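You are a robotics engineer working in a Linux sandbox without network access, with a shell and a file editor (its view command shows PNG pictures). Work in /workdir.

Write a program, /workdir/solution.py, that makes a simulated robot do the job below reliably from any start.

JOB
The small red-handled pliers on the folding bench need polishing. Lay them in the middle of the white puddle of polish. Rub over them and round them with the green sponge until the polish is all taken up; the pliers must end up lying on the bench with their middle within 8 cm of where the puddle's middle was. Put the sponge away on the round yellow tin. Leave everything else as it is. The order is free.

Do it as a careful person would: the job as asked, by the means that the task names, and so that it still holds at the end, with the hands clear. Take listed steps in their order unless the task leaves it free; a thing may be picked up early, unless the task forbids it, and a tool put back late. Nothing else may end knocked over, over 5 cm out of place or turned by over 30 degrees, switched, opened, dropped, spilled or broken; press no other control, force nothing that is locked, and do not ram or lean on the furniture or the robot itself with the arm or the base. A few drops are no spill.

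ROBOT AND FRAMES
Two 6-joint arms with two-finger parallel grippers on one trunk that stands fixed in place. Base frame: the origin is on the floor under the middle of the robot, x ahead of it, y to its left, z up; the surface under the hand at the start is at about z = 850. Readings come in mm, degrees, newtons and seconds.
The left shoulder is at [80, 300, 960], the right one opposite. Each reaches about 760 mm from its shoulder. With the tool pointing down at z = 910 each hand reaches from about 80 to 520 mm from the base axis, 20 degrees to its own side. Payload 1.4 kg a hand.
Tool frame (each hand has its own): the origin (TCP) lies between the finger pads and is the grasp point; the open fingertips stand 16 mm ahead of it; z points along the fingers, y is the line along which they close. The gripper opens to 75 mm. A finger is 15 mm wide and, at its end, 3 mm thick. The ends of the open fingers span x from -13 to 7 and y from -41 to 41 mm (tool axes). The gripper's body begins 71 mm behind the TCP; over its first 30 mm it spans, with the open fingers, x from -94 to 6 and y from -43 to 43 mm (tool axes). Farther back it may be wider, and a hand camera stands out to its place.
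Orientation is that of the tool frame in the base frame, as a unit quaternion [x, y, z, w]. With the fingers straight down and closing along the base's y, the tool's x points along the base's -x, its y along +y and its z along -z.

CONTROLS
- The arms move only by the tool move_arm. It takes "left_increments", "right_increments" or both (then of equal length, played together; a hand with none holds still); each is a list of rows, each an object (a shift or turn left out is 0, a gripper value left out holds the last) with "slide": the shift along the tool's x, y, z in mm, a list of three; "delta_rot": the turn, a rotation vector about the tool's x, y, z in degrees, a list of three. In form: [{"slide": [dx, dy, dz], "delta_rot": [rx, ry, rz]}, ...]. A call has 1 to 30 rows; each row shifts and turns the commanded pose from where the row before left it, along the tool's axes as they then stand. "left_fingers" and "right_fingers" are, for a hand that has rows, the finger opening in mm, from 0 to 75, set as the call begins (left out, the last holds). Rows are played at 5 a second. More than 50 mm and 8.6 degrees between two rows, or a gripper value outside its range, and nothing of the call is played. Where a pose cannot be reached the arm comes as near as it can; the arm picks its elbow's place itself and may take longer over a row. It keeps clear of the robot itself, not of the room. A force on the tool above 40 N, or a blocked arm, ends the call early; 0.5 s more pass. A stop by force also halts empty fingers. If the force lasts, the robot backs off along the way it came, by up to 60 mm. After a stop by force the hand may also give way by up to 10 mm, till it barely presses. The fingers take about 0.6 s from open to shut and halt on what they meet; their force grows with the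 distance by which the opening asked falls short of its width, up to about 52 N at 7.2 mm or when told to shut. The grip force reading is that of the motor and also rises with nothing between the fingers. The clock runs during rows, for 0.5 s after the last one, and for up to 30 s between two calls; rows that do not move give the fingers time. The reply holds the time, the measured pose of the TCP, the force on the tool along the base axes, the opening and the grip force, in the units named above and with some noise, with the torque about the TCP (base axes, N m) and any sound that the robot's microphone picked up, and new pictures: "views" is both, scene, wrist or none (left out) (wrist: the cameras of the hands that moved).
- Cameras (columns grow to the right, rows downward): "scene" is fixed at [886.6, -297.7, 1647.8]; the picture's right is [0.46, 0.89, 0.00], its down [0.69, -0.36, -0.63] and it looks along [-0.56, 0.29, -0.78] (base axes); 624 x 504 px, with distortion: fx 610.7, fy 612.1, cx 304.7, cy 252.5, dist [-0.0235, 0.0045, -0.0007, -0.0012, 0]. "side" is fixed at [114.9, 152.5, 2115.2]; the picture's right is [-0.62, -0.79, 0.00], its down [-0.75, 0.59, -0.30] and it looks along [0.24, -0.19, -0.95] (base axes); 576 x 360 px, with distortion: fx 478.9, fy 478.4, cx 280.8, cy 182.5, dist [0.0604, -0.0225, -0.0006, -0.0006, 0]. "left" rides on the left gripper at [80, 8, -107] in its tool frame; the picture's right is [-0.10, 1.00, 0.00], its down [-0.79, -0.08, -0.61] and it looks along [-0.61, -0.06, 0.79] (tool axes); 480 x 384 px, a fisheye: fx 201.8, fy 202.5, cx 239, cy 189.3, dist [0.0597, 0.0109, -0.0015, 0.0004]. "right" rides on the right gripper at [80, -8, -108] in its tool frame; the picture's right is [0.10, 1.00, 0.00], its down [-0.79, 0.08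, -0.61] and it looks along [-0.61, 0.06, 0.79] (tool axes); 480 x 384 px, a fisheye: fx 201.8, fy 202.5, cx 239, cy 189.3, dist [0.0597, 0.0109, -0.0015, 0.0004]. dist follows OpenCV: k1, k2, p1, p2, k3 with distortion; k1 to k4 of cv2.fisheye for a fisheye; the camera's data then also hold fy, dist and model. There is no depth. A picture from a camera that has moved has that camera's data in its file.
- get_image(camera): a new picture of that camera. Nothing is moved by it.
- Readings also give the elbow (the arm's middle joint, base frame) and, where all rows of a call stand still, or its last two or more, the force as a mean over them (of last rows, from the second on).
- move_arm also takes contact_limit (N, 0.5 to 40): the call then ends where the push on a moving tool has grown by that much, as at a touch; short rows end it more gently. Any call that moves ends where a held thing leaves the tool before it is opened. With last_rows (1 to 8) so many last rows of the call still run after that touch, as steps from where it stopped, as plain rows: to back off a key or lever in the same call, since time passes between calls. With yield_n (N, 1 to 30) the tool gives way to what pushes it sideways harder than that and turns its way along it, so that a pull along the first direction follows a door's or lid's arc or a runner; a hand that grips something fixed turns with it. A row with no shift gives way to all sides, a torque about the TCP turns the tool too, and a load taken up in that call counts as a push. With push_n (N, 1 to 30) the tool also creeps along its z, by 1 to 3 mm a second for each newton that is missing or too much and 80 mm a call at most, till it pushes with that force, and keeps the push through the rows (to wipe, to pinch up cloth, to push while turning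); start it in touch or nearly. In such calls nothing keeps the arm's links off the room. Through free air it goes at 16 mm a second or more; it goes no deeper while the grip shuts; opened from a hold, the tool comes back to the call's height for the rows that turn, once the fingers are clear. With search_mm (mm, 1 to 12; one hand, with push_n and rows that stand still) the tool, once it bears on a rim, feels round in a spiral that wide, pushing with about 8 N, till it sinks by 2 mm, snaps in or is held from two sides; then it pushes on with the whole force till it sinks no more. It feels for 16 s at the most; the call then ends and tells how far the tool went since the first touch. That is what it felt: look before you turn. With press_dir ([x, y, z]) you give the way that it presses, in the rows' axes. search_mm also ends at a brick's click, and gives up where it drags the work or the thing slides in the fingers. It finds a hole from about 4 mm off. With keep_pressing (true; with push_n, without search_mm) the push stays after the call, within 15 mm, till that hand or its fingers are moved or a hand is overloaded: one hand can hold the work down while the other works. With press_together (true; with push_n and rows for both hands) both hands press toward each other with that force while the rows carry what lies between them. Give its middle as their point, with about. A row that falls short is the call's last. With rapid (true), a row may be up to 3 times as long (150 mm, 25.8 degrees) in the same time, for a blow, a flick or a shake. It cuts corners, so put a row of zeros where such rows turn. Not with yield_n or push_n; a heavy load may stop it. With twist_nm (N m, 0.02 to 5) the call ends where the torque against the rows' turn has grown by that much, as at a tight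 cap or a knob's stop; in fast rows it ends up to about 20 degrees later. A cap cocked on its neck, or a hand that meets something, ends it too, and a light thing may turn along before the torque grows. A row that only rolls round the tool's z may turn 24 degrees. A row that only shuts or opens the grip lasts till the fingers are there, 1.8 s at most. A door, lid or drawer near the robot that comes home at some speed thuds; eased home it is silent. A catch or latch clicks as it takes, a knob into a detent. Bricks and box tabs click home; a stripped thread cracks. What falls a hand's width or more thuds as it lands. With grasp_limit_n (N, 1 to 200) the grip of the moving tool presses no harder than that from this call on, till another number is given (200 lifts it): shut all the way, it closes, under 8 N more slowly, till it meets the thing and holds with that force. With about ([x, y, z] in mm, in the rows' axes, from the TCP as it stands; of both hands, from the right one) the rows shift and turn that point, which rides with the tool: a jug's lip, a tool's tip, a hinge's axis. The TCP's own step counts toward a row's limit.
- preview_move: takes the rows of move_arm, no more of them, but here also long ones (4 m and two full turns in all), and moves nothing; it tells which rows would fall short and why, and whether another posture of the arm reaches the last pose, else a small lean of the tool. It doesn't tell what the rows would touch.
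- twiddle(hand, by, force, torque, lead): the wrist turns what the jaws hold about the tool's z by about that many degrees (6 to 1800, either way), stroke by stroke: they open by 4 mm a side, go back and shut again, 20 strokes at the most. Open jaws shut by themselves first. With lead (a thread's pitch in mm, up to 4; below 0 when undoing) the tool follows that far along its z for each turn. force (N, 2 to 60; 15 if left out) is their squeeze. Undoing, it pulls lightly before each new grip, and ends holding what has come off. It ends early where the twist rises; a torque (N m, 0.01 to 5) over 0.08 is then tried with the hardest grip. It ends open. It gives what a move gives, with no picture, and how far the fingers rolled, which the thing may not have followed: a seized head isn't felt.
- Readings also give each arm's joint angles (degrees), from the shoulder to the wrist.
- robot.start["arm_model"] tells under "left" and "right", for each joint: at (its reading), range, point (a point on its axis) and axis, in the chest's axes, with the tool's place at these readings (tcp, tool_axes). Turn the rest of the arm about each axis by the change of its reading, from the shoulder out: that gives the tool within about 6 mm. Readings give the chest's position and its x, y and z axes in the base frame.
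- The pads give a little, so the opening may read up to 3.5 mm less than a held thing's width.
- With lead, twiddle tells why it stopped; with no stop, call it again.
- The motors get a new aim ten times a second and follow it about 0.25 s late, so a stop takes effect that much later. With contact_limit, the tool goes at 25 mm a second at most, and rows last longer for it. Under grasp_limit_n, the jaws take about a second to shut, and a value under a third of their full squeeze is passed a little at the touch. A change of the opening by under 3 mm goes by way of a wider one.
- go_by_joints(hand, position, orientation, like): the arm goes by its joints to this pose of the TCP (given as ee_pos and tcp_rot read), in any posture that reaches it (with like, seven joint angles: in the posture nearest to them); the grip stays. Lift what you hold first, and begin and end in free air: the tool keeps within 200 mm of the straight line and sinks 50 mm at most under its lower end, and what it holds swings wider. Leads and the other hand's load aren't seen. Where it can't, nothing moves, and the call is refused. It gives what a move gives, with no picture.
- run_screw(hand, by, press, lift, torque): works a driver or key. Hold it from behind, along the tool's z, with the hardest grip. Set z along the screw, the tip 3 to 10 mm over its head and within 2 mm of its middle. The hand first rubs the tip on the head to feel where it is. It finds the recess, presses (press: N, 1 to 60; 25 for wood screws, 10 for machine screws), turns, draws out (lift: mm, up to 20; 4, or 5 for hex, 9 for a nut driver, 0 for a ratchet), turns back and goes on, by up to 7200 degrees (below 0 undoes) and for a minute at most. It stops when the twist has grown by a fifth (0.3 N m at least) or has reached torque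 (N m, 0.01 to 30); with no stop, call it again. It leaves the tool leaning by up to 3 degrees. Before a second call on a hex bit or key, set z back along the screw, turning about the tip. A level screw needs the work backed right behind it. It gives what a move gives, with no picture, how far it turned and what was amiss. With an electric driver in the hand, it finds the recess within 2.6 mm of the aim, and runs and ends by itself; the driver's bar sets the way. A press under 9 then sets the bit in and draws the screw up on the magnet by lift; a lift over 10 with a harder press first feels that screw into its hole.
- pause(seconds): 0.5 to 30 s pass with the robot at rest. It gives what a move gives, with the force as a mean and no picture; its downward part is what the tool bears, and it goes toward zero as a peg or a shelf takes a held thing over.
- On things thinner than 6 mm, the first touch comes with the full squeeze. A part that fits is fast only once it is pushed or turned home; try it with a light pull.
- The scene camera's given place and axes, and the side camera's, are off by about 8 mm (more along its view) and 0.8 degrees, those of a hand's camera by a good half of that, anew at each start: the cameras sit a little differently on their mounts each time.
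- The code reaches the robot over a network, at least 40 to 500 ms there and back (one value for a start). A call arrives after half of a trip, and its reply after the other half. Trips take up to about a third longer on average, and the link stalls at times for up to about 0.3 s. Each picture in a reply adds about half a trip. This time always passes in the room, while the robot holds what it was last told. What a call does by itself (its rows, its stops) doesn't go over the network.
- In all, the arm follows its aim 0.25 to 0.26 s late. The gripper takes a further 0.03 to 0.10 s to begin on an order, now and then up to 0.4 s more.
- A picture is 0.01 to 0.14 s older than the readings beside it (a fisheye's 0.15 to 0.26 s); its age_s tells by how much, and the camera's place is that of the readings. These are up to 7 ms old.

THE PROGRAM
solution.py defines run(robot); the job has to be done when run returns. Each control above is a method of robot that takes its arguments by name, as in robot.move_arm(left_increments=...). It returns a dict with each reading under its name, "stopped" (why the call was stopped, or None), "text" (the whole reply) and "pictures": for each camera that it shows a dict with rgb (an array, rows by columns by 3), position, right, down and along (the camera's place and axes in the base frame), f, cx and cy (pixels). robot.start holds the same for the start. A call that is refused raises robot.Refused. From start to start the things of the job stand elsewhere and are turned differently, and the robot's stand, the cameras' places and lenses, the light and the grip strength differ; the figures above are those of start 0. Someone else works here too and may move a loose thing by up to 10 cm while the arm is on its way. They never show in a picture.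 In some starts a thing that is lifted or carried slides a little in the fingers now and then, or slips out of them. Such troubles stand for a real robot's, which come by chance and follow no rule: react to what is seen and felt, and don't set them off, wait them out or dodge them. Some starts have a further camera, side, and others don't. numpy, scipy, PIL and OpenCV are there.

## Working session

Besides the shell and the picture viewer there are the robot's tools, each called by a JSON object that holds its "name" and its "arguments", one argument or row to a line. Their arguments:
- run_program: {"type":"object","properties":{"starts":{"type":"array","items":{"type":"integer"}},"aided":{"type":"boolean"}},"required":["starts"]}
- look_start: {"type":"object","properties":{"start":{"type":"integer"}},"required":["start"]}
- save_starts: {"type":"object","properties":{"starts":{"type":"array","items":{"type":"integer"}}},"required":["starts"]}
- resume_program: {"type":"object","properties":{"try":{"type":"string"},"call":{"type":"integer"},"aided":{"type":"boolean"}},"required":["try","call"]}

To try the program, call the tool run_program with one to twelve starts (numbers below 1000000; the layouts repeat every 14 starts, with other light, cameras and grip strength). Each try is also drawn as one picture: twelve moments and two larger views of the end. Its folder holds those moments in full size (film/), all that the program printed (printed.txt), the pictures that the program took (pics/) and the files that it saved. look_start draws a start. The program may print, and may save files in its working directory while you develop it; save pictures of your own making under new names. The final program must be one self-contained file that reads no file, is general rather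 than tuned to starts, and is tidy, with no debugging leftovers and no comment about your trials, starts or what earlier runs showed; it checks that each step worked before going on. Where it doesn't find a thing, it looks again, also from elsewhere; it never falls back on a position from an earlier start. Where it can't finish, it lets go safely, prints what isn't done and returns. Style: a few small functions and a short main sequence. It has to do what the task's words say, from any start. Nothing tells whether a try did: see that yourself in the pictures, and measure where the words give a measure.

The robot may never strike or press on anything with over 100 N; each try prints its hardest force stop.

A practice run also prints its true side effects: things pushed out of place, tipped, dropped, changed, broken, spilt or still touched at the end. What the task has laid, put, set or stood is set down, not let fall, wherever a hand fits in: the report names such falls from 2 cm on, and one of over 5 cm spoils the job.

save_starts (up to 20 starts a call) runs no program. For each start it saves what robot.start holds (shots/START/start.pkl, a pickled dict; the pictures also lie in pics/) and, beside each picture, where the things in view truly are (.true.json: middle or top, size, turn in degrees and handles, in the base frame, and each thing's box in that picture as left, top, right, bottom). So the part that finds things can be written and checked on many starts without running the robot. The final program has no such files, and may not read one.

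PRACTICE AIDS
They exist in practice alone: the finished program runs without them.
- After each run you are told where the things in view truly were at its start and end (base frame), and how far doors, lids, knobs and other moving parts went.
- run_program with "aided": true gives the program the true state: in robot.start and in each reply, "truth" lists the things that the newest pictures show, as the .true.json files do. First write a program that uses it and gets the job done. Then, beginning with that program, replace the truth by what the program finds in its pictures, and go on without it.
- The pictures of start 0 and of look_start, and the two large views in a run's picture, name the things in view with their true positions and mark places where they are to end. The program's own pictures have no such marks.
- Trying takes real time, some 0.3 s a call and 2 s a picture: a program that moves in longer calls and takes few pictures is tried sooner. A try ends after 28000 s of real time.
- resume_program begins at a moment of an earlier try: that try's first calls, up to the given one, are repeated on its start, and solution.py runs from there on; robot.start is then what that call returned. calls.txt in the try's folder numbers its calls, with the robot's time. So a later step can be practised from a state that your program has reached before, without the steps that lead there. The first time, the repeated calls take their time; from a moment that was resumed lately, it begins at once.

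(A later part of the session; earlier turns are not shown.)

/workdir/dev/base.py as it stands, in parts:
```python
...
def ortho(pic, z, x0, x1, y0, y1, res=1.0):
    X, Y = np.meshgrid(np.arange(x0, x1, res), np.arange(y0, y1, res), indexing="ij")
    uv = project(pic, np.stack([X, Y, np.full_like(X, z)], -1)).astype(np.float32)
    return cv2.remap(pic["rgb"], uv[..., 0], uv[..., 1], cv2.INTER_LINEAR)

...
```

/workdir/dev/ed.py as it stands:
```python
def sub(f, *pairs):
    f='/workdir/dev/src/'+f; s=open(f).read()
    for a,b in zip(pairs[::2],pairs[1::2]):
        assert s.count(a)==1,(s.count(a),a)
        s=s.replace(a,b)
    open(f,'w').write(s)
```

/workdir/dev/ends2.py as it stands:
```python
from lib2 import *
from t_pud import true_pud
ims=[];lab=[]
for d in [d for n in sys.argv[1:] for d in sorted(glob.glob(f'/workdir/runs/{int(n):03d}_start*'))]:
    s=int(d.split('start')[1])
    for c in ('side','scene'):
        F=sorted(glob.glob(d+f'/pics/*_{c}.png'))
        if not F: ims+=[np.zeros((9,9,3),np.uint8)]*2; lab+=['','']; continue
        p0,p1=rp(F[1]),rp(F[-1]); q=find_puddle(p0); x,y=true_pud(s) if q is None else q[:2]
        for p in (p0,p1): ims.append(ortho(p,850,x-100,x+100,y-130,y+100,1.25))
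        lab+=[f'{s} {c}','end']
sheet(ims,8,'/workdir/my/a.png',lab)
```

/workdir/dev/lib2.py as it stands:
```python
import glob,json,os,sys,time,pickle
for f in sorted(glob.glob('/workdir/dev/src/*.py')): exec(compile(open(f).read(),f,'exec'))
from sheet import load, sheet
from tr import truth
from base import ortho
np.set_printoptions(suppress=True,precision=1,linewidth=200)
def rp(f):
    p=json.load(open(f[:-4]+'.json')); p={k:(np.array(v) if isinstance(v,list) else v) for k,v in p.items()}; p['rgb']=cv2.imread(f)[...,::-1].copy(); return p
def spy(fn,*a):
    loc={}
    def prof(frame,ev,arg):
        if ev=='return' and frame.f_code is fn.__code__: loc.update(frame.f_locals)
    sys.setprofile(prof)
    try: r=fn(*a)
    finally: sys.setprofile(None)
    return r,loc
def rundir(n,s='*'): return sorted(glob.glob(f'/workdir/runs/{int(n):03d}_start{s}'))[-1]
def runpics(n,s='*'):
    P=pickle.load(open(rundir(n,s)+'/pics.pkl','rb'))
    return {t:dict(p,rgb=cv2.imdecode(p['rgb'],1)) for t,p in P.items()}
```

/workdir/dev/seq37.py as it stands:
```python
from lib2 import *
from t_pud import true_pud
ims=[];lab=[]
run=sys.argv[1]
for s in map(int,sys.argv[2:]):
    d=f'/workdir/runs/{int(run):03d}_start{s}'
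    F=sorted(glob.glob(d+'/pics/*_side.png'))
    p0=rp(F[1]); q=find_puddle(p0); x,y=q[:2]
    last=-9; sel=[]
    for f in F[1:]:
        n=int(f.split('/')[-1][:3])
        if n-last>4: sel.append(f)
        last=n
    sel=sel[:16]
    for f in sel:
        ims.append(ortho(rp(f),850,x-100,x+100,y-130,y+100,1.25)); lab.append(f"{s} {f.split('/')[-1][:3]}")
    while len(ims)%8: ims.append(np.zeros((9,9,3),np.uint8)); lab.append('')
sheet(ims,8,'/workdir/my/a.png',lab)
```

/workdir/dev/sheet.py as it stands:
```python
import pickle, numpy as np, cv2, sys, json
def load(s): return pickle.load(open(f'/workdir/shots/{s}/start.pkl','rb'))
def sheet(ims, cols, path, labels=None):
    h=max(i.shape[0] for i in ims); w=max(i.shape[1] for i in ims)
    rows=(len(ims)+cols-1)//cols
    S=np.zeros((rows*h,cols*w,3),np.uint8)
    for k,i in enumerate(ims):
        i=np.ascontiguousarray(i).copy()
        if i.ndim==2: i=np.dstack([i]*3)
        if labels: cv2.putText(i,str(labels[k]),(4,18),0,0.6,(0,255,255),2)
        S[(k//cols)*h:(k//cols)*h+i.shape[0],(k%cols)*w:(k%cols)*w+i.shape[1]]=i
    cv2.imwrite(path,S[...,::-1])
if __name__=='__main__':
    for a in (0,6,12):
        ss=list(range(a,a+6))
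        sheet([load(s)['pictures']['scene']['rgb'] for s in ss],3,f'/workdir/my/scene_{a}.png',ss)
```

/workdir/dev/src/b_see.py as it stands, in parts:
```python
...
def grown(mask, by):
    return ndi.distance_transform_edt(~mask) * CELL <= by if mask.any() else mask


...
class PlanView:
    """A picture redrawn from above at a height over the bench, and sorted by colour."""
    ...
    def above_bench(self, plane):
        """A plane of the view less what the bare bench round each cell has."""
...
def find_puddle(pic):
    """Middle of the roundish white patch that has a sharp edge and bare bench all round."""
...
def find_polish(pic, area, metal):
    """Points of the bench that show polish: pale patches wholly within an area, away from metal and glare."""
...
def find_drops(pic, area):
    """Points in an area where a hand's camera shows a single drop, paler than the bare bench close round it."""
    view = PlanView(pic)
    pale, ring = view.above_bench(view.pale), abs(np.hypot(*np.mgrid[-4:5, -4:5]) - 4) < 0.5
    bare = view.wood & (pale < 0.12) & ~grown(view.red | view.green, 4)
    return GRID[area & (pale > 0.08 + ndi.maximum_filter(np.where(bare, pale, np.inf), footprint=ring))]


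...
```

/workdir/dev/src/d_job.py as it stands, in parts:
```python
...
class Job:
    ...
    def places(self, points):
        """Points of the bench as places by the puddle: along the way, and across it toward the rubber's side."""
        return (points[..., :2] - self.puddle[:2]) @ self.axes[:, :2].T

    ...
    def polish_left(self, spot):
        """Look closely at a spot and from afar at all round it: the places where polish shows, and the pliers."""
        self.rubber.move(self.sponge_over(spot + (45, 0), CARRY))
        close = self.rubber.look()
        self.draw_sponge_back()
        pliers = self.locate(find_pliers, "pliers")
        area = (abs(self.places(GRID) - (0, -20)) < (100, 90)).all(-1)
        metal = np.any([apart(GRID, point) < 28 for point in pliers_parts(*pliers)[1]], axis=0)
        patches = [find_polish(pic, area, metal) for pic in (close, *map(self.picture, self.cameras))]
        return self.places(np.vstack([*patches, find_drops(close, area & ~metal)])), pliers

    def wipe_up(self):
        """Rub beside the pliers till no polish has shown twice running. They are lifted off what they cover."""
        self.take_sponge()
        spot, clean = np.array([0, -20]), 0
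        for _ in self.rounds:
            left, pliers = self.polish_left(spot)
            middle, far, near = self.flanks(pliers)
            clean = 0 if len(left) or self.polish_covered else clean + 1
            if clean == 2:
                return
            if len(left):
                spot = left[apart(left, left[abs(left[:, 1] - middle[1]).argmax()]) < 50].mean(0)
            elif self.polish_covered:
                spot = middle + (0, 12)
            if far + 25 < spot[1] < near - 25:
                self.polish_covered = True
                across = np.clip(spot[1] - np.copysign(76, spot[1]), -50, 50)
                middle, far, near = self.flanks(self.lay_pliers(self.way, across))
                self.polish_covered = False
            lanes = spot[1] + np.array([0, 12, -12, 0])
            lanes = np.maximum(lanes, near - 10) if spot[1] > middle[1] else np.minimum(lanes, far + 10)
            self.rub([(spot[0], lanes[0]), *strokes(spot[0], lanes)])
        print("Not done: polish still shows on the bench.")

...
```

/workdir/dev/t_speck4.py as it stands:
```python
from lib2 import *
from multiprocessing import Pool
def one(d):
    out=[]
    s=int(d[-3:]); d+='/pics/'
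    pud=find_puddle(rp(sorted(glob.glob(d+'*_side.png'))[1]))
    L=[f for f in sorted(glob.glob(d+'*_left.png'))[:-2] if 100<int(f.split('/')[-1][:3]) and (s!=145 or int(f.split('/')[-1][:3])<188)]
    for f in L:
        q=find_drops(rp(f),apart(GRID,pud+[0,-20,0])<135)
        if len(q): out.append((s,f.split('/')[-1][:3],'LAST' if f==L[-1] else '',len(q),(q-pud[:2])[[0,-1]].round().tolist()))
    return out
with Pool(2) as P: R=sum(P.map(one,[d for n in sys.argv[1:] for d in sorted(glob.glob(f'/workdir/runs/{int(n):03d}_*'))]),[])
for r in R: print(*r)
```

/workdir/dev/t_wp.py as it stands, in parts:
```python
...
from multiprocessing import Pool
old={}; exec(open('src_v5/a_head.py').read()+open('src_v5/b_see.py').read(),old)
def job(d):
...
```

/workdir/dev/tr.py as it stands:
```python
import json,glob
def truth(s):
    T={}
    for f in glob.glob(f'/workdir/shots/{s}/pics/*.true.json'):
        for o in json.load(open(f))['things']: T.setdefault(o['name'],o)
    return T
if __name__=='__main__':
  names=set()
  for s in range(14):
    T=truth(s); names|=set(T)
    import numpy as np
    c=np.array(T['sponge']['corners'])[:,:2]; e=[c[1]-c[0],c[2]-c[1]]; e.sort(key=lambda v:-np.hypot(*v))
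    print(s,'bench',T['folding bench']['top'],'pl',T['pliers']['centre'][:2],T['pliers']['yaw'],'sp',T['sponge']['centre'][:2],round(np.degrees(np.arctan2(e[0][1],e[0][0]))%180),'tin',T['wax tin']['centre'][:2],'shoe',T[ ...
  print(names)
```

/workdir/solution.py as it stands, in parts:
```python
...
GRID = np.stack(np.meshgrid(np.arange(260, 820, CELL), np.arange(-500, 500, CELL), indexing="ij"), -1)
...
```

```bash
cd /workdir/dev; cp -r src src_v7; cat > e.py <<'E'
from ed import sub
sub("b_see.py", '''"""Points in an area where a hand's camera shows a single drop, paler than the bare bench close round it."""''',
 '''"""Points in an area that show a single drop, paler than the bare bench close round it."""''')
sub("d_job.py", '''        patches = [find_polish(pic, area, metal) for pic in (close, *map(self.picture, self.cameras))]
        return self.places(np.vstack([*patches, find_drops(close, area & ~metal)])), pliers
''','''        left = [np.r_[find_polish(pic, area, metal), find_drops(pic, area & ~metal)]
                for pic in (close, *map(self.picture, self.cameras))]
        return self.places(np.vstack(left)), pliers
''',
'''"""Rub beside the pliers till no polish has shown twice running. They are lifted off what they cover."""''',
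'''"""Rub beside the pliers till no polish shows from two viewpoints. They are lifted off what they cover."""''',
'''self.polish_left(spot)
''','''self.polish_left(spot - (40 * clean, 0))
''')
E
python3 e.py; ./mk.sh final; diff final_047.py.keep ../solution.py; awk 'length>120' ../solution.py
cat > t_w.py <<'E'
from lib2 import *
from multiprocessing import Pool
def one(d):
    out=[]
    for c in ('side','scene'):
        F=sorted(glob.glob(d+f'/pics/*_{c}.png')); pud=find_puddle(rp(F[1]))
        if pud is None: continue
        for f in F[-9:]:
            if int(f.split('/')[-1][:3])<100: continue
            p=rp(f)
            area=(abs(GRID-pud[:2]-(0,-20))<(110,110)).all(-1)
            q=find_drops(p,area)
            assert np.r_[find_polish(p,area,~area),q].shape[1]==2
            if len(q): out.append((d[-12:],f.split('/')[-1],len(q),(q.mean(0)-pud[:2]).round().tolist()))
    return out
with Pool(2) as P:
    for r in sum(P.map(one,[d for n in (37,38,41,47,48,49) for d in sorted(glob.glob(f'/workdir/runs/{n:03d}_*'))]),[]): print(*r)
E
time python3 t_w.py
```

```text
214c214
<     """Points in an area where a hand's camera shows a single drop, paler than the bare bench close round it."""
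---
>     """Points in an area that show a single drop, paler than the bare bench close round it."""
880,881c880,882
<         patches = [find_polish(pic, area, metal) for pic in (close, *map(self.picture, self.cameras))]
<         return self.places(np.vstack([*patches, find_drops(close, area & ~metal)])), pliers
---
>         left = [np.r_[find_polish(pic, area, metal), find_drops(pic, area & ~metal)]
>                 for pic in (close, *map(self.picture, self.cameras))]
>         return self.places(np.vstack(left)), pliers
884c885
<         """Rub beside the pliers till no polish has shown twice running. They are lifted off what they cover."""
---
>         """Rub beside the pliers till no polish shows from two viewpoints. They are lifted off what they cover."""
888c889
<             left, pliers = self.polish_left(spot)
---
>             left, pliers = self.polish_left(spot - (40 * clean, 0))
037_start125 159_side.png 1 [-11.0, -63.0]
037_start125 160_scene.png 8 [-9.0, -65.0]
037_start126 180_scene.png 2 [-39.0, -25.0]
038_start136 182_scene.png 2 [-30.0, -76.0]
041_start149 201_side.png 1 [26.0, -30.0]
041_start157 162_side.png 2 [6.0, -31.0]
041_start157 175_side.png 2 [6.0, -31.0]
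041_start157 180_side.png 3 [6.0, -31.0]
041_start157 189_side.png 2 [6.0, -31.0]
041_start157 191_side.png 2 [6.0, -31.0]
041_start157 192_side.png 1 [7.0, -31.0]
041_start157 181_scene.png 2 [7.0, -31.0]
041_start159 166_side.png 4 [-28.0, -71.0]
041_start159 167_scene.png 6 [-29.0, -71.0]
047_start161 169_side.png 2 [8.0, -68.0]
047_start161 170_scene.png 5 [8.0, -67.0]
047_start162 198_side.png 2 [-58.0, -28.0]
048_start179 148_side.png 4 [-57.0, -35.0]
049_start188 207_side.png 4 [-17.0, -74.0]
049_start188 161_scene.png 6 [-18.0, -72.0]
049_start188 172_scene.png 5 [-17.0, -73.0]
049_start188 173_scene.png 5 [-17.0, -73.0]
049_start188 176_scene.png 8 [-17.0, -73.0]
049_start188 184_scene.png 6 [-18.0, -73.0]
049_start188 185_scene.png 6 [-18.0, -73.0]
049_start188 186_scene.png 6 [-17.0, -73.0]
049_start188 205_scene.png 5 [-17.0, -73.0]
049_start188 206_scene.png 6 [-17.0, -73.0]
real	1m28.203s
user	2m32.309s
sys	0m16.881s
```

```bash
cd /workdir/dev; cat > t_w.py <<'E'
from lib2 import *
ims=[];lab=[]
for n,s,f in [(37,126,'180_scene'),(38,136,'182_scene'),(41,149,'201_side'),(47,161,'170_scene'),(47,162,'198_side'),(48,179,'148_side')]:
    d=rundir(n,s); c=f[4:]; F=sorted(glob.glob(d+f'/pics/*_{c}.png')); x,y,_=find_puddle(rp(F[1]))
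    for g in (d+'/pics/'+f+'.png',F[-1]):
        ims.append(ortho(rp(g),850,x-100,x+100,y-120,y+90,0.6)); lab.append(f'{s} '+g.split('/')[-1])
sheet(ims,4,'/workdir/my/a.png',lab)
E
python3 t_w.py
```

```text
(no output)
```

View /workdir/my/a.png

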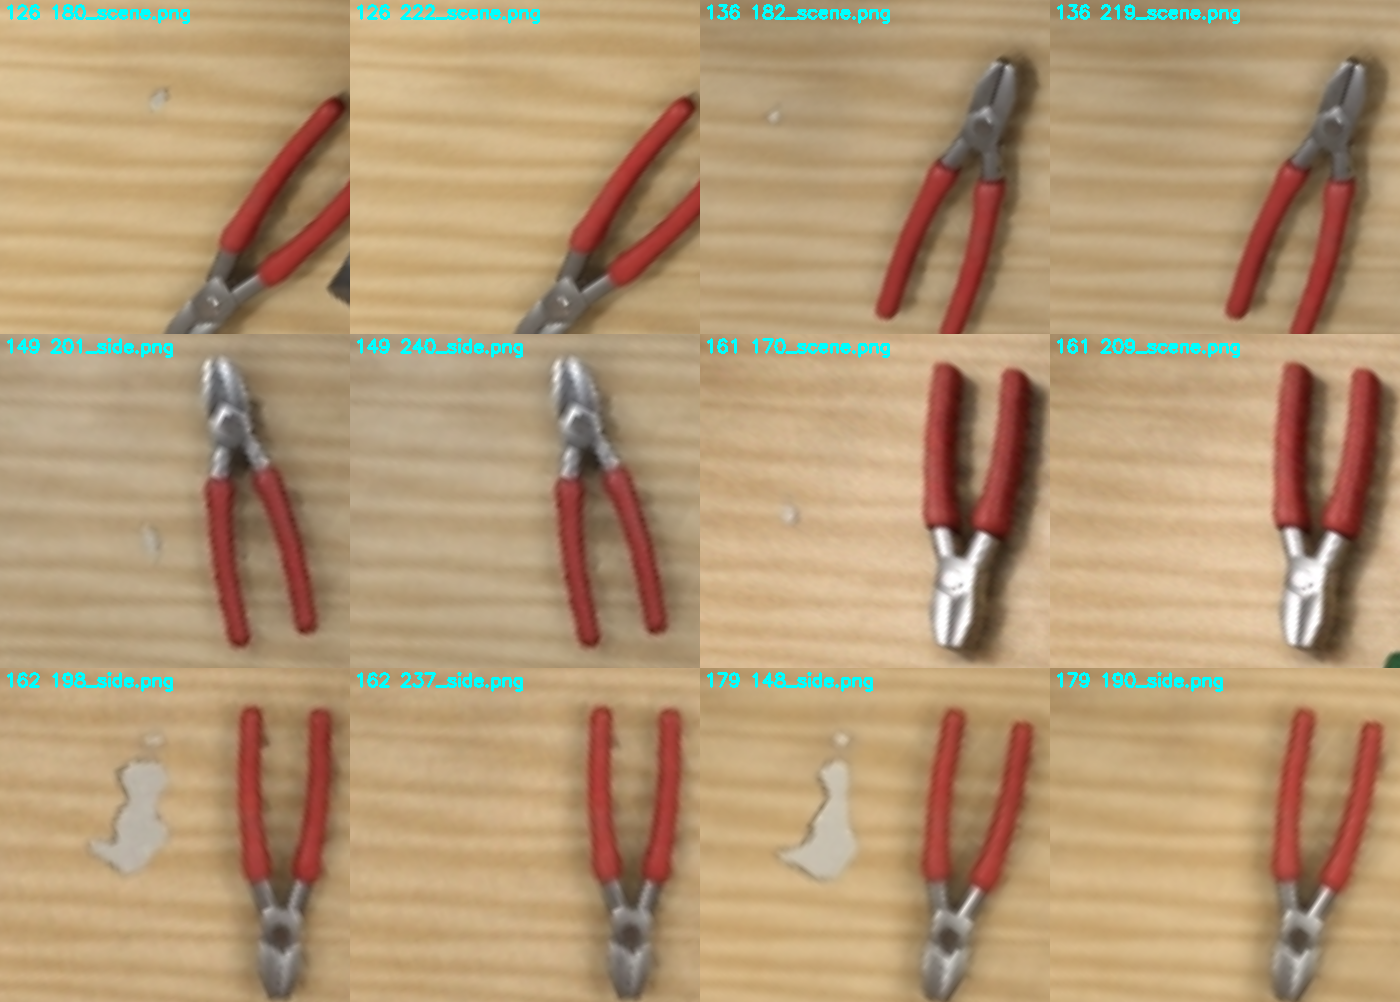

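{"name": "run_program", "arguments": {
  "starts": [200,201,202,203,204,205,206,207,208,209,210,211]
}}

```text
start 200: the program ran to its end; ended at 288 s after 157 calls; force stops 0; side effects: none; picture: runs/050_start200/film.png
truly, at the start (base frame, mm): pliers middle [504.0, -169.0, 858.0], turned -20.0 degrees; folding bench top [688.0, -300.0, 850.0], turned -90.0 degrees; sponge middle [389.0, 161.0, 866.0]; wax tin middle [569.0, 119.0, 859.0], turned 100.0 degrees; shoe middle [508.0, 381.0, 887.0], turned -90.0 degrees; shoe middle [508.0, 499.0, 887.0], turned -90.0 degrees; shoe dryer dial middle [738.0, 255.0, 914.0], turned to 0.0 degrees (shut 0.0, open 90.0); ironing pad middle [578.0, -700.0, 854.0], turned -90.0 degrees; tea towel middle [578.0, -703.0, 859.0], its own corners [[429.0, -506.0, 859.0], [429.0, -868.0, 862.0], [709.0, -887.0, 860.0], [708.0, -526.0, 865.0]], 100% lying open
truly, at the end (base frame, mm): pliers middle [530.0, -27.0, 858.0], turned -19.0 degrees; folding bench top [688.0, -300.0, 850.0], turned -90.0 degrees; sponge middle [556.0, 123.0, 884.0]; wax tin middle [569.0, 121.0, 859.0], turned 101.0 degrees; shoe middle [508.0, 381.0, 887.0], turned -90.0 degrees; shoe middle [508.0, 499.0, 887.0], turned -90.0 degrees
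truly, parts that move: shoe dryer dial turns from 0 (shut) to 90 (open) degrees: 0 at the start, 0 to 0 on the way, 0 at the end

start 201: the program ran to its end; ended at 388 s after 177 calls; force stops 0; side effects: none; picture: runs/050_start201/film.png
truly, at the start (base frame, mm): pliers middle [425.0, -103.0, 858.0], turned -100.0 degrees; folding bench top [688.0, -300.0, 850.0], turned -90.0 degrees; sponge middle [431.0, 83.0, 866.0]; wax tin middle [515.0, 200.0, 859.0], turned 6.0 degrees; shoe middle [508.0, 381.0, 887.0], turned -90.0 degrees; shoe middle [508.0, 499.0, 887.0], turned -90.0 degrees; shoe dryer dial middle [738.0, 255.0, 914.0], turned to 0.0 degrees (shut 0.0, open 90.0); ironing pad middle [578.0, -700.0, 854.0], turned -90.0 degrees; tea towel middle [578.0, -703.0, 859.0], its own corners [[429.0, -506.0, 859.0], [429.0, -868.0, 862.0], [709.0, -887.0, 860.0], [708.0, -526.0, 865.0]], 100% lying open
truly, at the end (base frame, mm): pliers middle [531.0, -22.0, 858.0], turned 158.0 degrees; folding bench top [688.0, -300.0, 850.0], turned -90.0 degrees; sponge middle [518.0, 196.0, 884.0]; wax tin middle [515.0, 200.0, 859.0], turned 6.0 degrees; shoe middle [508.0, 381.0, 887.0], turned -90.0 degrees; shoe middle [508.0, 499.0, 887.0], turned -90.0 degrees
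truly, parts that move: shoe dryer dial turns from 0 (shut) to 90 (open) degrees: 0 at the start, 0 to 0 on the way, 0 at the end; shoe dryer lid turns from 0 (shut) to 100 (open) degrees: -0 at the start, -0 to -0 on the way, -0 at the end
Trouble: the pliers slipped out of the right hand.

start 202: the program ran to its end; ended at 354 s after 181 calls; force stops 0; side effects: none; picture: runs/050_start202/film.png
truly, at the start (base frame, mm): pliers middle [446.0, -265.0, 858.0], turned -167.0 degrees; folding bench top [688.0, -250.0, 850.0], turned -90.0 degrees; sponge middle [395.0, 20.0, 866.0]; wax tin middle [545.0, 241.0, 859.0], turned 117.0 degrees; shoe middle [508.0, 431.0, 887.0], turned -90.0 degrees; shoe middle [508.0, 549.0, 887.0], turned -90.0 degrees; shoe dryer dial middle [738.0, 305.0, 914.0], turned to 0.0 degrees (shut 0.0, open 90.0); ironing pad middle [578.0, -650.0, 854.0], turned -90.0 degrees; tea towel middle [578.0, -653.0, 859.0], its own corners [[429.0, -456.0, 859.0], [429.0, -818.0, 862.0], [709.0, -837.0, 860.0], [708.0, -476.0, 865.0]], 100% lying open
truly, at the end (base frame, mm): pliers middle [519.0, 8.0, 858.0], turned 177.0 degrees; folding bench top [688.0, -250.0, 850.0], turned -90.0 degrees; sponge middle [542.0, 242.0, 884.0]; wax tin middle [545.0, 241.0, 859.0], turned 117.0 degrees; shoe middle [508.0, 431.0, 887.0], turned -90.0 degrees; shoe middle [508.0, 549.0, 887.0], turned -90.0 degrees
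truly, parts that move: shoe dryer dial turns from 0 (shut) to 90 (open) degrees: 0 at the start, 0 to 0 on the way, 0 at the end; shoe dryer lid turns from 0 (shut) to 100 (open) degrees: -0 at the start, -0 to -0 on the way, -0 at the end

start 203: the program ran to its end; ended at 274 s after 153 calls; force stops 0; side effects: none; picture: runs/050_start203/film.png
truly, at the start (base frame, mm): pliers middle [433.0, -94.0, 858.0], turned 2.0 degrees; folding bench top [688.0, -250.0, 850.0], turned -90.0 degrees; sponge middle [483.0, 139.0, 866.0]; wax tin middle [684.0, 131.0, 859.0], turned 46.0 degrees; shoe middle [508.0, 431.0, 887.0], turned -90.0 degrees; shoe middle [508.0, 549.0, 887.0], turned -90.0 degrees; shoe dryer dial middle [738.0, 305.0, 914.0], turned to 0.0 degrees (shut 0.0, open 90.0); ironing pad middle [578.0, -650.0, 854.0], turned -90.0 degrees; tea towel middle [578.0, -653.0, 859.0], its own corners [[429.0, -456.0, 859.0], [429.0, -818.0, 862.0], [709.0, -837.0, 860.0], [708.0, -476.0, 865.0]], 100% lying open
truly, at the end (base frame, mm): pliers middle [528.0, 29.0, 858.0], turned -5.0 degrees; folding bench top [688.0, -250.0, 850.0], turned -90.0 degrees; sponge middle [677.0, 136.0, 884.0]; wax tin middle [684.0, 131.0, 859.0], turned 46.0 degrees; shoe middle [508.0, 431.0, 887.0], turned -90.0 degrees; shoe middle [508.0, 549.0, 887.0], turned -90.0 degrees
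truly, parts that move: shoe dryer dial turns from 0 (shut) to 90 (open) degrees: 0 at the start, 0 to 0 on the way, 0 at the end; shoe dryer lid turns from 0 (shut) to 100 (open) degrees: -0 at the start, -0 to -0 on the way, -0 at the end

start 204: the program ran to its end; ended at 344 s after 155 calls; force stops 0; side effects: none; picture: runs/050_start204/film.png
truly, at the start (base frame, mm): pliers middle [494.0, -184.0, 858.0], turned 92.0 degrees; folding bench top [738.0, -250.0, 850.0], turned -90.0 degrees; sponge middle [436.0, 196.0, 866.0]; wax tin middle [570.0, 276.0, 859.0], turned 26.0 degrees; shoe middle [558.0, 431.0, 887.0], turned -90.0 degrees; shoe middle [558.0, 549.0, 887.0], turned -90.0 degrees; shoe dryer dial middle [788.0, 305.0, 914.0], turned to 0.0 degrees (shut 0.0, open 90.0); ironing pad middle [628.0, -650.0, 854.0], turned -90.0 degrees; tea towel middle [628.0, -653.0, 859.0], its own corners [[479.0, -456.0, 859.0], [479.0, -818.0, 862.0], [759.0, -837.0, 860.0], [758.0, -476.0, 865.0]], 100% lying open
truly, at the end (base frame, mm): pliers middle [572.0, 25.0, 858.0], turned -1.0 degrees; folding bench top [738.0, -250.0, 850.0], turned -90.0 degrees; sponge middle [573.0, 273.0, 884.0]; wax tin middle [570.0, 276.0, 859.0], turned 26.0 degrees; shoe middle [558.0, 431.0, 887.0], turned -90.0 degrees; shoe middle [558.0, 549.0, 887.0], turned -90.0 degrees
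truly, parts that move: shoe dryer dial turns from 0 (shut) to 90 (open) degrees: 0 at the start, 0 to 0 on the way, 0 at the end; shoe dryer lid turns from 0 (shut) to 100 (open) degrees: -0 at the start, -0 to -0 on the way, -0 at the end

start 205: the program ran to its end; ended at 406 s after 180 calls; force stops 0; side effects: none; picture: runs/050_start205/film.png
truly, at the start (base frame, mm): pliers middle [548.0, -188.0, 858.0], turned -116.0 degrees; folding bench top [688.0, -200.0, 850.0], turned -90.0 degrees; sponge middle [507.0, 209.0, 866.0]; wax tin middle [561.0, 339.0, 859.0], turned 59.0 degrees; shoe middle [508.0, 481.0, 887.0], turned -90.0 degrees; shoe middle [508.0, 599.0, 887.0], turned -90.0 degrees; shoe dryer dial middle [738.0, 355.0, 914.0], turned to 0.0 degrees (shut 0.0, open 90.0); ironing pad middle [578.0, -600.0, 854.0], turned -90.0 degrees; tea towel middle [578.0, -603.0, 859.0], its own corners [[429.0, -406.0, 859.0], [429.0, -768.0, 862.0], [709.0, -787.0, 860.0], [708.0, -426.0, 865.0]], 100% lying open
truly, at the end (base frame, mm): pliers middle [513.0, 52.0, 858.0], turned -166.0 degrees; folding bench top [688.0, -200.0, 850.0], turned -90.0 degrees; sponge middle [556.0, 343.0, 884.0]; wax tin middle [561.0, 339.0, 859.0], turned 58.0 degrees; shoe middle [508.0, 481.0, 887.0], turned -90.0 degrees; shoe middle [508.0, 599.0, 887.0], turned -90.0 degrees; ironing pad middle [578.0, -600.0, 854.0], turned -90.0 degrees; tea towel middle [578.0, -603.0, 859.0], its own corners [[429.0, -406.0, 859.0], [429.0, -768.0, 862.0], [709.0, -787.0, 860.0], [708.0, -426.0, 865.0]], 100% lying open
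truly, parts that move: shoe dryer dial turns from 0 (shut) to 90 (open) degrees: 0 at the start, 0 to 0 on the way, 0 at the end; shoe dryer lid turns from 0 (shut) to 100 (open) degrees: -0 at the start, -0 to -0 on the way, -0 at the end

start 206: the program ran to its end; ended at 415 s after 173 calls; force stops 0; side effects: none; picture: runs/050_start206/film.png
truly, at the start (base frame, mm): pliers middle [403.0, -222.0, 858.0], turned -166.0 degrees; folding bench top [688.0, -300.0, 850.0], turned -90.0 degrees; sponge middle [409.0, 110.0, 866.0]; wax tin middle [682.0, 118.0, 859.0], turned -103.0 degrees; shoe middle [508.0, 381.0, 887.0], turned -90.0 degrees; shoe middle [508.0, 499.0, 887.0], turned -90.0 degrees; shoe dryer dial middle [738.0, 255.0, 914.0], turned to 0.0 degrees (shut 0.0, open 90.0); ironing pad middle [578.0, -700.0, 854.0], turned -90.0 degrees; tea towel middle [578.0, -703.0, 859.0], its own corners [[429.0, -506.0, 859.0], [429.0, -868.0, 862.0], [709.0, -887.0, 860.0], [708.0, -526.0, 865.0]], 100% lying open
truly, at the end (base frame, mm): pliers middle [540.0, -8.0, 858.0], turned 159.0 degrees; folding bench top [688.0, -300.0, 850.0], turned -90.0 degrees; sponge middle [679.0, 122.0, 884.0]; wax tin middle [682.0, 118.0, 859.0], turned -103.0 degrees; shoe middle [508.0, 381.0, 887.0], turned -90.0 degrees; shoe middle [508.0, 499.0, 887.0], turned -90.0 degrees
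truly, parts that move: shoe dryer dial turns from 0 (shut) to 90 (open) degrees: 0 at the start, 0 to 0 on the way, 0 at the end; shoe dryer lid turns from 0 (shut) to 100 (open) degrees: -0 at the start, -0 to -0 on the way, -0 at the end

start 207: the program ran to its end; ended at 431 s after 202 calls; force stops 0; side effects: none; picture: runs/050_start207/film.png
truly, at the start (base frame, mm): pliers middle [585.0, -230.0, 858.0], turned 91.0 degrees; folding bench top [688.0, -250.0, 850.0], turned -90.0 degrees; sponge middle [462.0, 255.0, 866.0]; wax tin middle [636.0, 168.0, 859.0], turned 155.0 degrees; shoe middle [508.0, 431.0, 887.0], turned -90.0 degrees; shoe middle [508.0, 549.0, 887.0], turned -90.0 degrees; shoe dryer dial middle [738.0, 305.0, 914.0], turned to 0.0 degrees (shut 0.0, open 90.0); ironing pad middle [578.0, -650.0, 854.0], turned -90.0 degrees; tea towel middle [578.0, -653.0, 859.0], its own corners [[429.0, -456.0, 859.0], [429.0, -818.0, 862.0], [709.0, -837.0, 860.0], [708.0, -476.0, 865.0]], 100% lying open
truly, at the end (base frame, mm): pliers middle [519.0, -30.0, 858.0], turned -4.0 degrees; folding bench top [688.0, -250.0, 850.0], turned -90.0 degrees; sponge middle [641.0, 165.0, 884.0]; wax tin middle [636.0, 168.0, 859.0], turned 155.0 degrees; shoe middle [508.0, 431.0, 887.0], turned -90.0 degrees; shoe middle [508.0, 549.0, 887.0], turned -90.0 degrees
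truly, parts that move: shoe dryer dial turns from 0 (shut) to 90 (open) degrees: 0 at the start, 0 to 0 on the way, 0 at the end; shoe dryer lid turns from 0 (shut) to 100 (open) degrees: -0 at the start, -0 to -0 on the way, -0 at the end

start 208: the program ran to its end; ended at 292 s after 161 calls; force stops 0; side effects: none; picture: runs/050_start208/film.png
truly, at the start (base frame, mm): pliers middle [409.0, -93.0, 858.0], turned -79.0 degrees; folding bench top [688.0, -250.0, 850.0], turned -90.0 degrees; sponge middle [396.0, 189.0, 866.0]; wax tin middle [638.0, 195.0, 859.0], turned -8.0 degrees; shoe middle [508.0, 431.0, 887.0], turned -90.0 degrees; shoe middle [508.0, 549.0, 887.0], turned -90.0 degrees; shoe dryer dial middle [738.0, 305.0, 914.0], turned to 0.0 degrees (shut 0.0, open 90.0); ironing pad middle [578.0, -650.0, 854.0], turned -90.0 degrees; tea towel middle [578.0, -653.0, 859.0], its own corners [[429.0, -456.0, 859.0], [429.0, -818.0, 862.0], [709.0, -837.0, 860.0], [708.0, -476.0, 865.0]], 100% lying open
truly, at the end (base frame, mm): pliers middle [524.0, 42.0, 858.0], turned 173.0 degrees; folding bench top [688.0, -250.0, 850.0], turned -90.0 degrees; sponge middle [637.0, 190.0, 884.0]; wax tin middle [638.0, 195.0, 859.0], turned -8.0 degrees; shoe middle [508.0, 431.0, 887.0], turned -90.0 degrees; shoe middle [508.0, 549.0, 887.0], turned -90.0 degrees
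truly, parts that move: shoe dryer dial turns from 0 (shut) to 90 (open) degrees: 0 at the start, 0 to 0 on the way, 0 at the end; shoe dryer lid turns from 0 (shut) to 100 (open) degrees: -0 at the start, -0 to -0 on the way, -0 at the end

start 209: the program ran to its end; ended at 369 s after 190 calls; force stops 1, the hardest at 40 N; side effects: none; picture: runs/050_start209/film.png
truly, at the start (base frame, mm): pliers middle [532.0, -227.0, 858.0], turned 36.0 degrees; folding bench top [688.0, -300.0, 850.0], turned -90.0 degrees; sponge middle [424.0, 138.0, 866.0]; wax tin middle [688.0, 138.0, 859.0], turned -31.0 degrees; shoe middle [508.0, 381.0, 887.0], turned -90.0 degrees; shoe middle [508.0, 499.0, 887.0], turned -90.0 degrees; shoe dryer dial middle [738.0, 255.0, 914.0], turned to 0.0 degrees (shut 0.0, open 90.0); ironing pad middle [578.0, -700.0, 854.0], turned -90.0 degrees; tea towel middle [578.0, -703.0, 859.0], its own corners [[429.0, -506.0, 859.0], [429.0, -868.0, 862.0], [709.0, -887.0, 860.0], [708.0, -526.0, 865.0]], 100% lying open
truly, at the end (base frame, mm): pliers middle [522.0, -64.0, 858.0], turned -24.0 degrees; folding bench top [688.0, -300.0, 850.0], turned -90.0 degrees; sponge middle [688.0, 137.0, 884.0]; wax tin middle [688.0, 138.0, 859.0], turned -31.0 degrees; shoe middle [508.0, 381.0, 887.0], turned -90.0 degrees; shoe middle [508.0, 499.0, 887.0], turned -90.0 degrees
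truly, parts that move: shoe dryer dial turns from 0 (shut) to 90 (open) degrees: 0 at the start, 0 to 0 on the way, 0 at the end; shoe dryer lid turns from 0 (shut) to 100 (open) degrees: -0 at the start, -0 to -0 on the way, -0 at the end
Trouble: the pliers slipped out of the right hand.

start 210: the program ran to its end; ended at 537 s after 205 calls; force stops 0; side effects: none; picture: runs/050_start210/film.png
truly, at the start (base frame, mm): pliers middle [454.0, -261.0, 858.0], turned 3.0 degrees; folding bench top [738.0, -400.0, 850.0], turned -90.0 degrees; sponge middle [462.0, 93.0, 866.0]; wax tin middle [687.0, 18.0, 859.0], turned 64.0 degrees; shoe middle [558.0, 281.0, 887.0], turned -90.0 degrees; shoe middle [558.0, 399.0, 887.0], turned -90.0 degrees; shoe dryer dial middle [788.0, 155.0, 914.0], turned to 0.0 degrees (shut 0.0, open 90.0)
truly, at the end (base frame, mm): pliers middle [571.0, -160.0, 858.0], turned -41.0 degrees; folding bench top [738.0, -400.0, 850.0], turned -90.0 degrees; sponge middle [697.0, 22.0, 884.0]; wax tin middle [687.0, 18.0, 859.0], turned 64.0 degrees; shoe middle [558.0, 281.0, 887.0], turned -90.0 degrees; shoe middle [558.0, 399.0, 887.0], turned -90.0 degrees
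truly, parts that move: shoe dryer dial turns from 0 (shut) to 90 (open) degrees: 0 at the start, 0 to 0 on the way, 0 at the end; shoe dryer lid turns from 0 (shut) to 100 (open) degrees: -0 at the start, -0 to -0 on the way, -0 at the end

start 211: the program ran to its end; ended at 464 s after 207 calls; force stops 0; side effects: none; picture: runs/050_start211/film.png
truly, at the start (base frame, mm): pliers middle [404.0, -184.0, 858.0], turned -166.0 degrees; folding bench top [688.0, -250.0, 850.0], turned -90.0 degrees; sponge middle [474.0, 156.0, 866.0]; wax tin middle [594.0, 300.0, 859.0], turned 160.0 degrees; shoe middle [508.0, 431.0, 887.0], turned -90.0 degrees; shoe middle [508.0, 549.0, 887.0], turned -90.0 degrees; shoe dryer dial middle [738.0, 305.0, 914.0], turned to 0.0 degrees (shut 0.0, open 90.0); ironing pad middle [578.0, -650.0, 854.0], turned -90.0 degrees; tea towel middle [578.0, -653.0, 859.0], its own corners [[429.0, -456.0, 859.0], [429.0, -818.0, 862.0], [709.0, -837.0, 860.0], [708.0, -476.0, 865.0]], 100% lying open
truly, at the end (base frame, mm): pliers middle [521.0, 21.0, 858.0], turned -179.0 degrees; folding bench top [688.0, -250.0, 850.0], turned -90.0 degrees; sponge middle [602.0, 297.0, 884.0]; wax tin middle [594.0, 300.0, 859.0], turned 160.0 degrees; shoe middle [508.0, 431.0, 887.0], turned -90.0 degrees; shoe middle [508.0, 549.0, 887.0], turned -90.0 degrees
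truly, parts that move: shoe dryer dial turns from 0 (shut) to 90 (open) degrees: 0 at the start, 0 to 0 on the way, 0 at the end; shoe dryer lid turns from 0 (shut) to 100 (open) degrees: -0 at the start, -0 to -0 on the way, -0 at the end
Trouble: the right hand does not find the pliers.
```

```bash
cd /workdir/dev; cat > t_end.py <<'E'
from lib2 import *
from multiprocessing import Pool
def score(pic,area):
    view = PlanView(pic)
    pale, ring = view.above_bench(view.pale), abs(np.hypot(*np.mgrid[-4:5, -4:5]) - 4) < 0.5
    bare = view.wood & (pale < 0.12) & ~grown(view.red | view.green, 4)
    s=np.where(area,pale-ndi.maximum_filter(np.where(bare, pale, np.inf), footprint=ring),-9)
    i=np.unravel_index(s.argmax(),s.shape); return s[i],GRID[i]
def one(d):
    out=[d[-12:]]
    for c in ('side','scene'):
        F=sorted(glob.glob(d+f'/pics/*_{c}.png')); pud=find_puddle(rp(F[1]))
        if pud is None: continue
        p=rp(F[-1])
        s,g=score(p,(abs(GRID-pud[:2]-(0,-20))<(110,110)).all(-1)); out.append('%s %.3f %s%s'%(c,s,(g-pud[:2]).round(),' <<<' if s>0.05 else ''))
    return out
with Pool(2) as P:
    for r in P.map(one,[d for n in sys.argv[1:] for d in sorted(glob.glob(f'/workdir/runs/{int(n):03d}_*'))]): print(*r,sep=' | ')
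E
python3 ends2.py 050; python3 t_speck4.py 050; python3 t_end.py 050
```

```text
050_start200 | side 0.014 [101.  47.] | scene 0.032 [59.  1.]
050_start201 | side 0.029 [38. 20.] | scene 0.013 [ -81. -105.]
050_start202 | side 0.019 [54.  6.] | scene 0.028 [-37. -51.]
050_start203 | side 0.029 [-27.  48.] | scene 0.022 [ 88. -87.]
050_start204 | side 0.025 [-31.  43.] | scene 0.020 [70.  2.]
050_start205 | side 0.016 [-15. -36.] | scene 0.014 [ 4. 10.]
050_start206 | side 0.024 [56. 29.] | scene 0.018 [58. 30.]
050_start207 | side 0.022 [-62.  -7.] | scene 0.026 [ 32. -56.]
050_start208 | side 0.026 [59. 38.] | scene 0.023 [59. 37.]
050_start209 | side 0.031 [-32.  20.] | scene 0.027 [ 85. -84.]
050_start210 | side 0.017 [-30.  40.] | scene 0.010 [103.  84.]
050_start211 | side 0.016 [55. 24.] | scene 0.022 [57. 72.]
```

View /workdir/my/a.png

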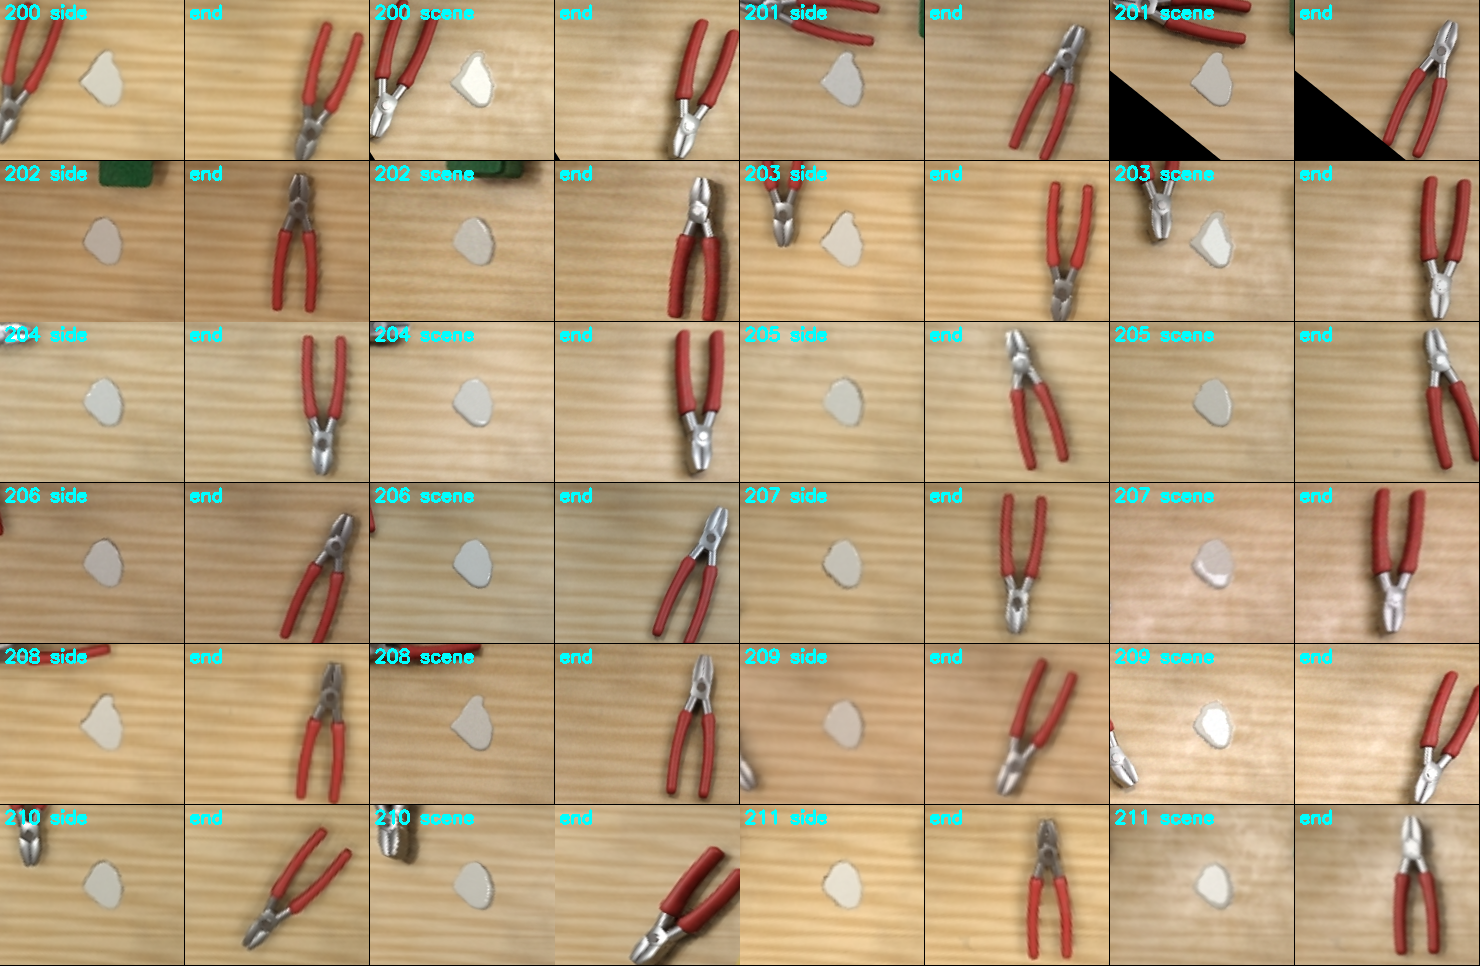

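```bash
cd /workdir/runs/050_start209; ls; ls film; cat printed.txt; grep -v "s move_arm$\|s get_image$" calls.txt; tr '\n' ';' < calls.txt | sed 's/ s move_arm//g; s/ s get_image/ I/g'; echo; ls pics/*.png | sed 's/pics.//; s/.png//' | tr '\n' ' '; cd /workdir/dev; python3 seq37.py 050 209 207
```

```text
calls.txt
film
film.png
pics
printed.txt
solution.py
00_0s.png
01_18s.png
02_38s.png
03_61s.png
04_89s.png
05_114s.png
06_135s.png
07_176s.png
08_221s.png
09_275s.png
10_306s.png
11_369s.png
Trouble: the pliers slipped out of the right hand.
1 2.7;2 5.4;3 5.6 I;4 5.9 I;5 6.6 I;6 7.1 I;7 8.0 I;8 8.6 I;9 9.1 I;10 12.8;11 14.1;12 15.0;13 17.1;14 18.0;15 19.7;16 21.1;17 22.6;18 24.8;19 26.7;20 28.8;21 29.9;22 32.0;23 34.0;24 37.7;25 37.9 I;26 40.8;27 42.1;28 43.1;29 45.2;30 46.1;31 47.8;32 49.0;33 50.3;34 51.8;35 53.9;36 55.8;37 57.9;38 59.4;39 61.0;40 62.7;41 64.8;42 71.1;43 71.3 I;44 71.9 I;45 74.8;46 75.9;47 76.8;48 78.7;49 79.8;50 80.7;51 82.2;52 83.3;53 84.6;54 85.9;55 89.1;56 92.6;57 92.8 I;58 96.1;59 97.4;60 98.3;61 100.4;62 101.3;63 103.1;64 104.3;65 105.6;66 107.1;67 108.1;68 109.8;69 112.7;70 114.2;71 115.7;72 118.8;73 120.4;74 121.7;75 123.4;76 126.3;77 127.8;78 129.2;79 130.7;80 133.6;81 135.1;82 136.4;83 138.1;84 141.1;85 142.6;86 143.7;87 145.4;88 148.3;89 151.4;90 154.8;91 156.5;92 158.4;93 161.7;94 161.9 I;95 166.1;96 168.0;97 169.6;98 176.4;99 177.5;100 179.0;101 180.3;102 182.0;103 188.8;104 189.7;105 192.8;106 193.0 I;107 196.1;108 197.8;109 199.3;110 206.1;111 212.0;112 214.5;113 215.4;114 219.4;115 219.6 I;116 220.2 I;117 220.5 I;118 221.1 I;119 224.2;120 225.5;121 226.4;122 228.2;123 229.1;124 230.6;125 232.0;126 233.5;127 235.8;128 237.5;129 240.0;130 241.3;131 242.8;132 244.6;133 246.7;134 253.4;135 253.6 I;136 257.1;137 259.0;138 260.5;139 267.2;140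 272.3;141 274.7;142 275.6;143 279.6;144 279.8 I;145 280.5 I;146 280.8 I;147 284.3;148 286.2;149 287.7;150 294.5;151 299.6;152 301.1;153 302.0;154 305.2;155 305.4 I;156 306.0 I;157 306.3 I;158 311.4;159 312.3;160 312.7 I;161 315.3;162 316.6;163 317.9;164 319.6;165 321.7;166 324.4;167 325.3;168 331.6;169 331.8 I;170 332.4 I;171 332.9 I;172 333.3 I;173 339.7;174 341.8;175 342.7;176 344.7;177 345.6;178 347.4;179 348.5;180 349.8;181 351.5;182 353.9;183 355.6;184 357.9;185 359.2;186 360.9;187 362.6;188 364.6;189 368.9;190 369.1 I;
000_left 000_right 000_scene 000_side 004_side 005_scene 006_side 007_side 008_side 009_side 010_side 014_right 016_right 031_side 034_right 037_right 054_side 055_side 058_left 062_left 071_side 075_right 077_right 118_side 132_side 141_left 143_side 144_side 145_scene 146_side 149_right 151_right 165_side 174_left 176_side 177_side 178_scene 186_left 188_side 189_side 190_scene 192_left 193_side 201_left 203_side 204_scene 205_side 206_side 209_right 211_right 225_side 
```

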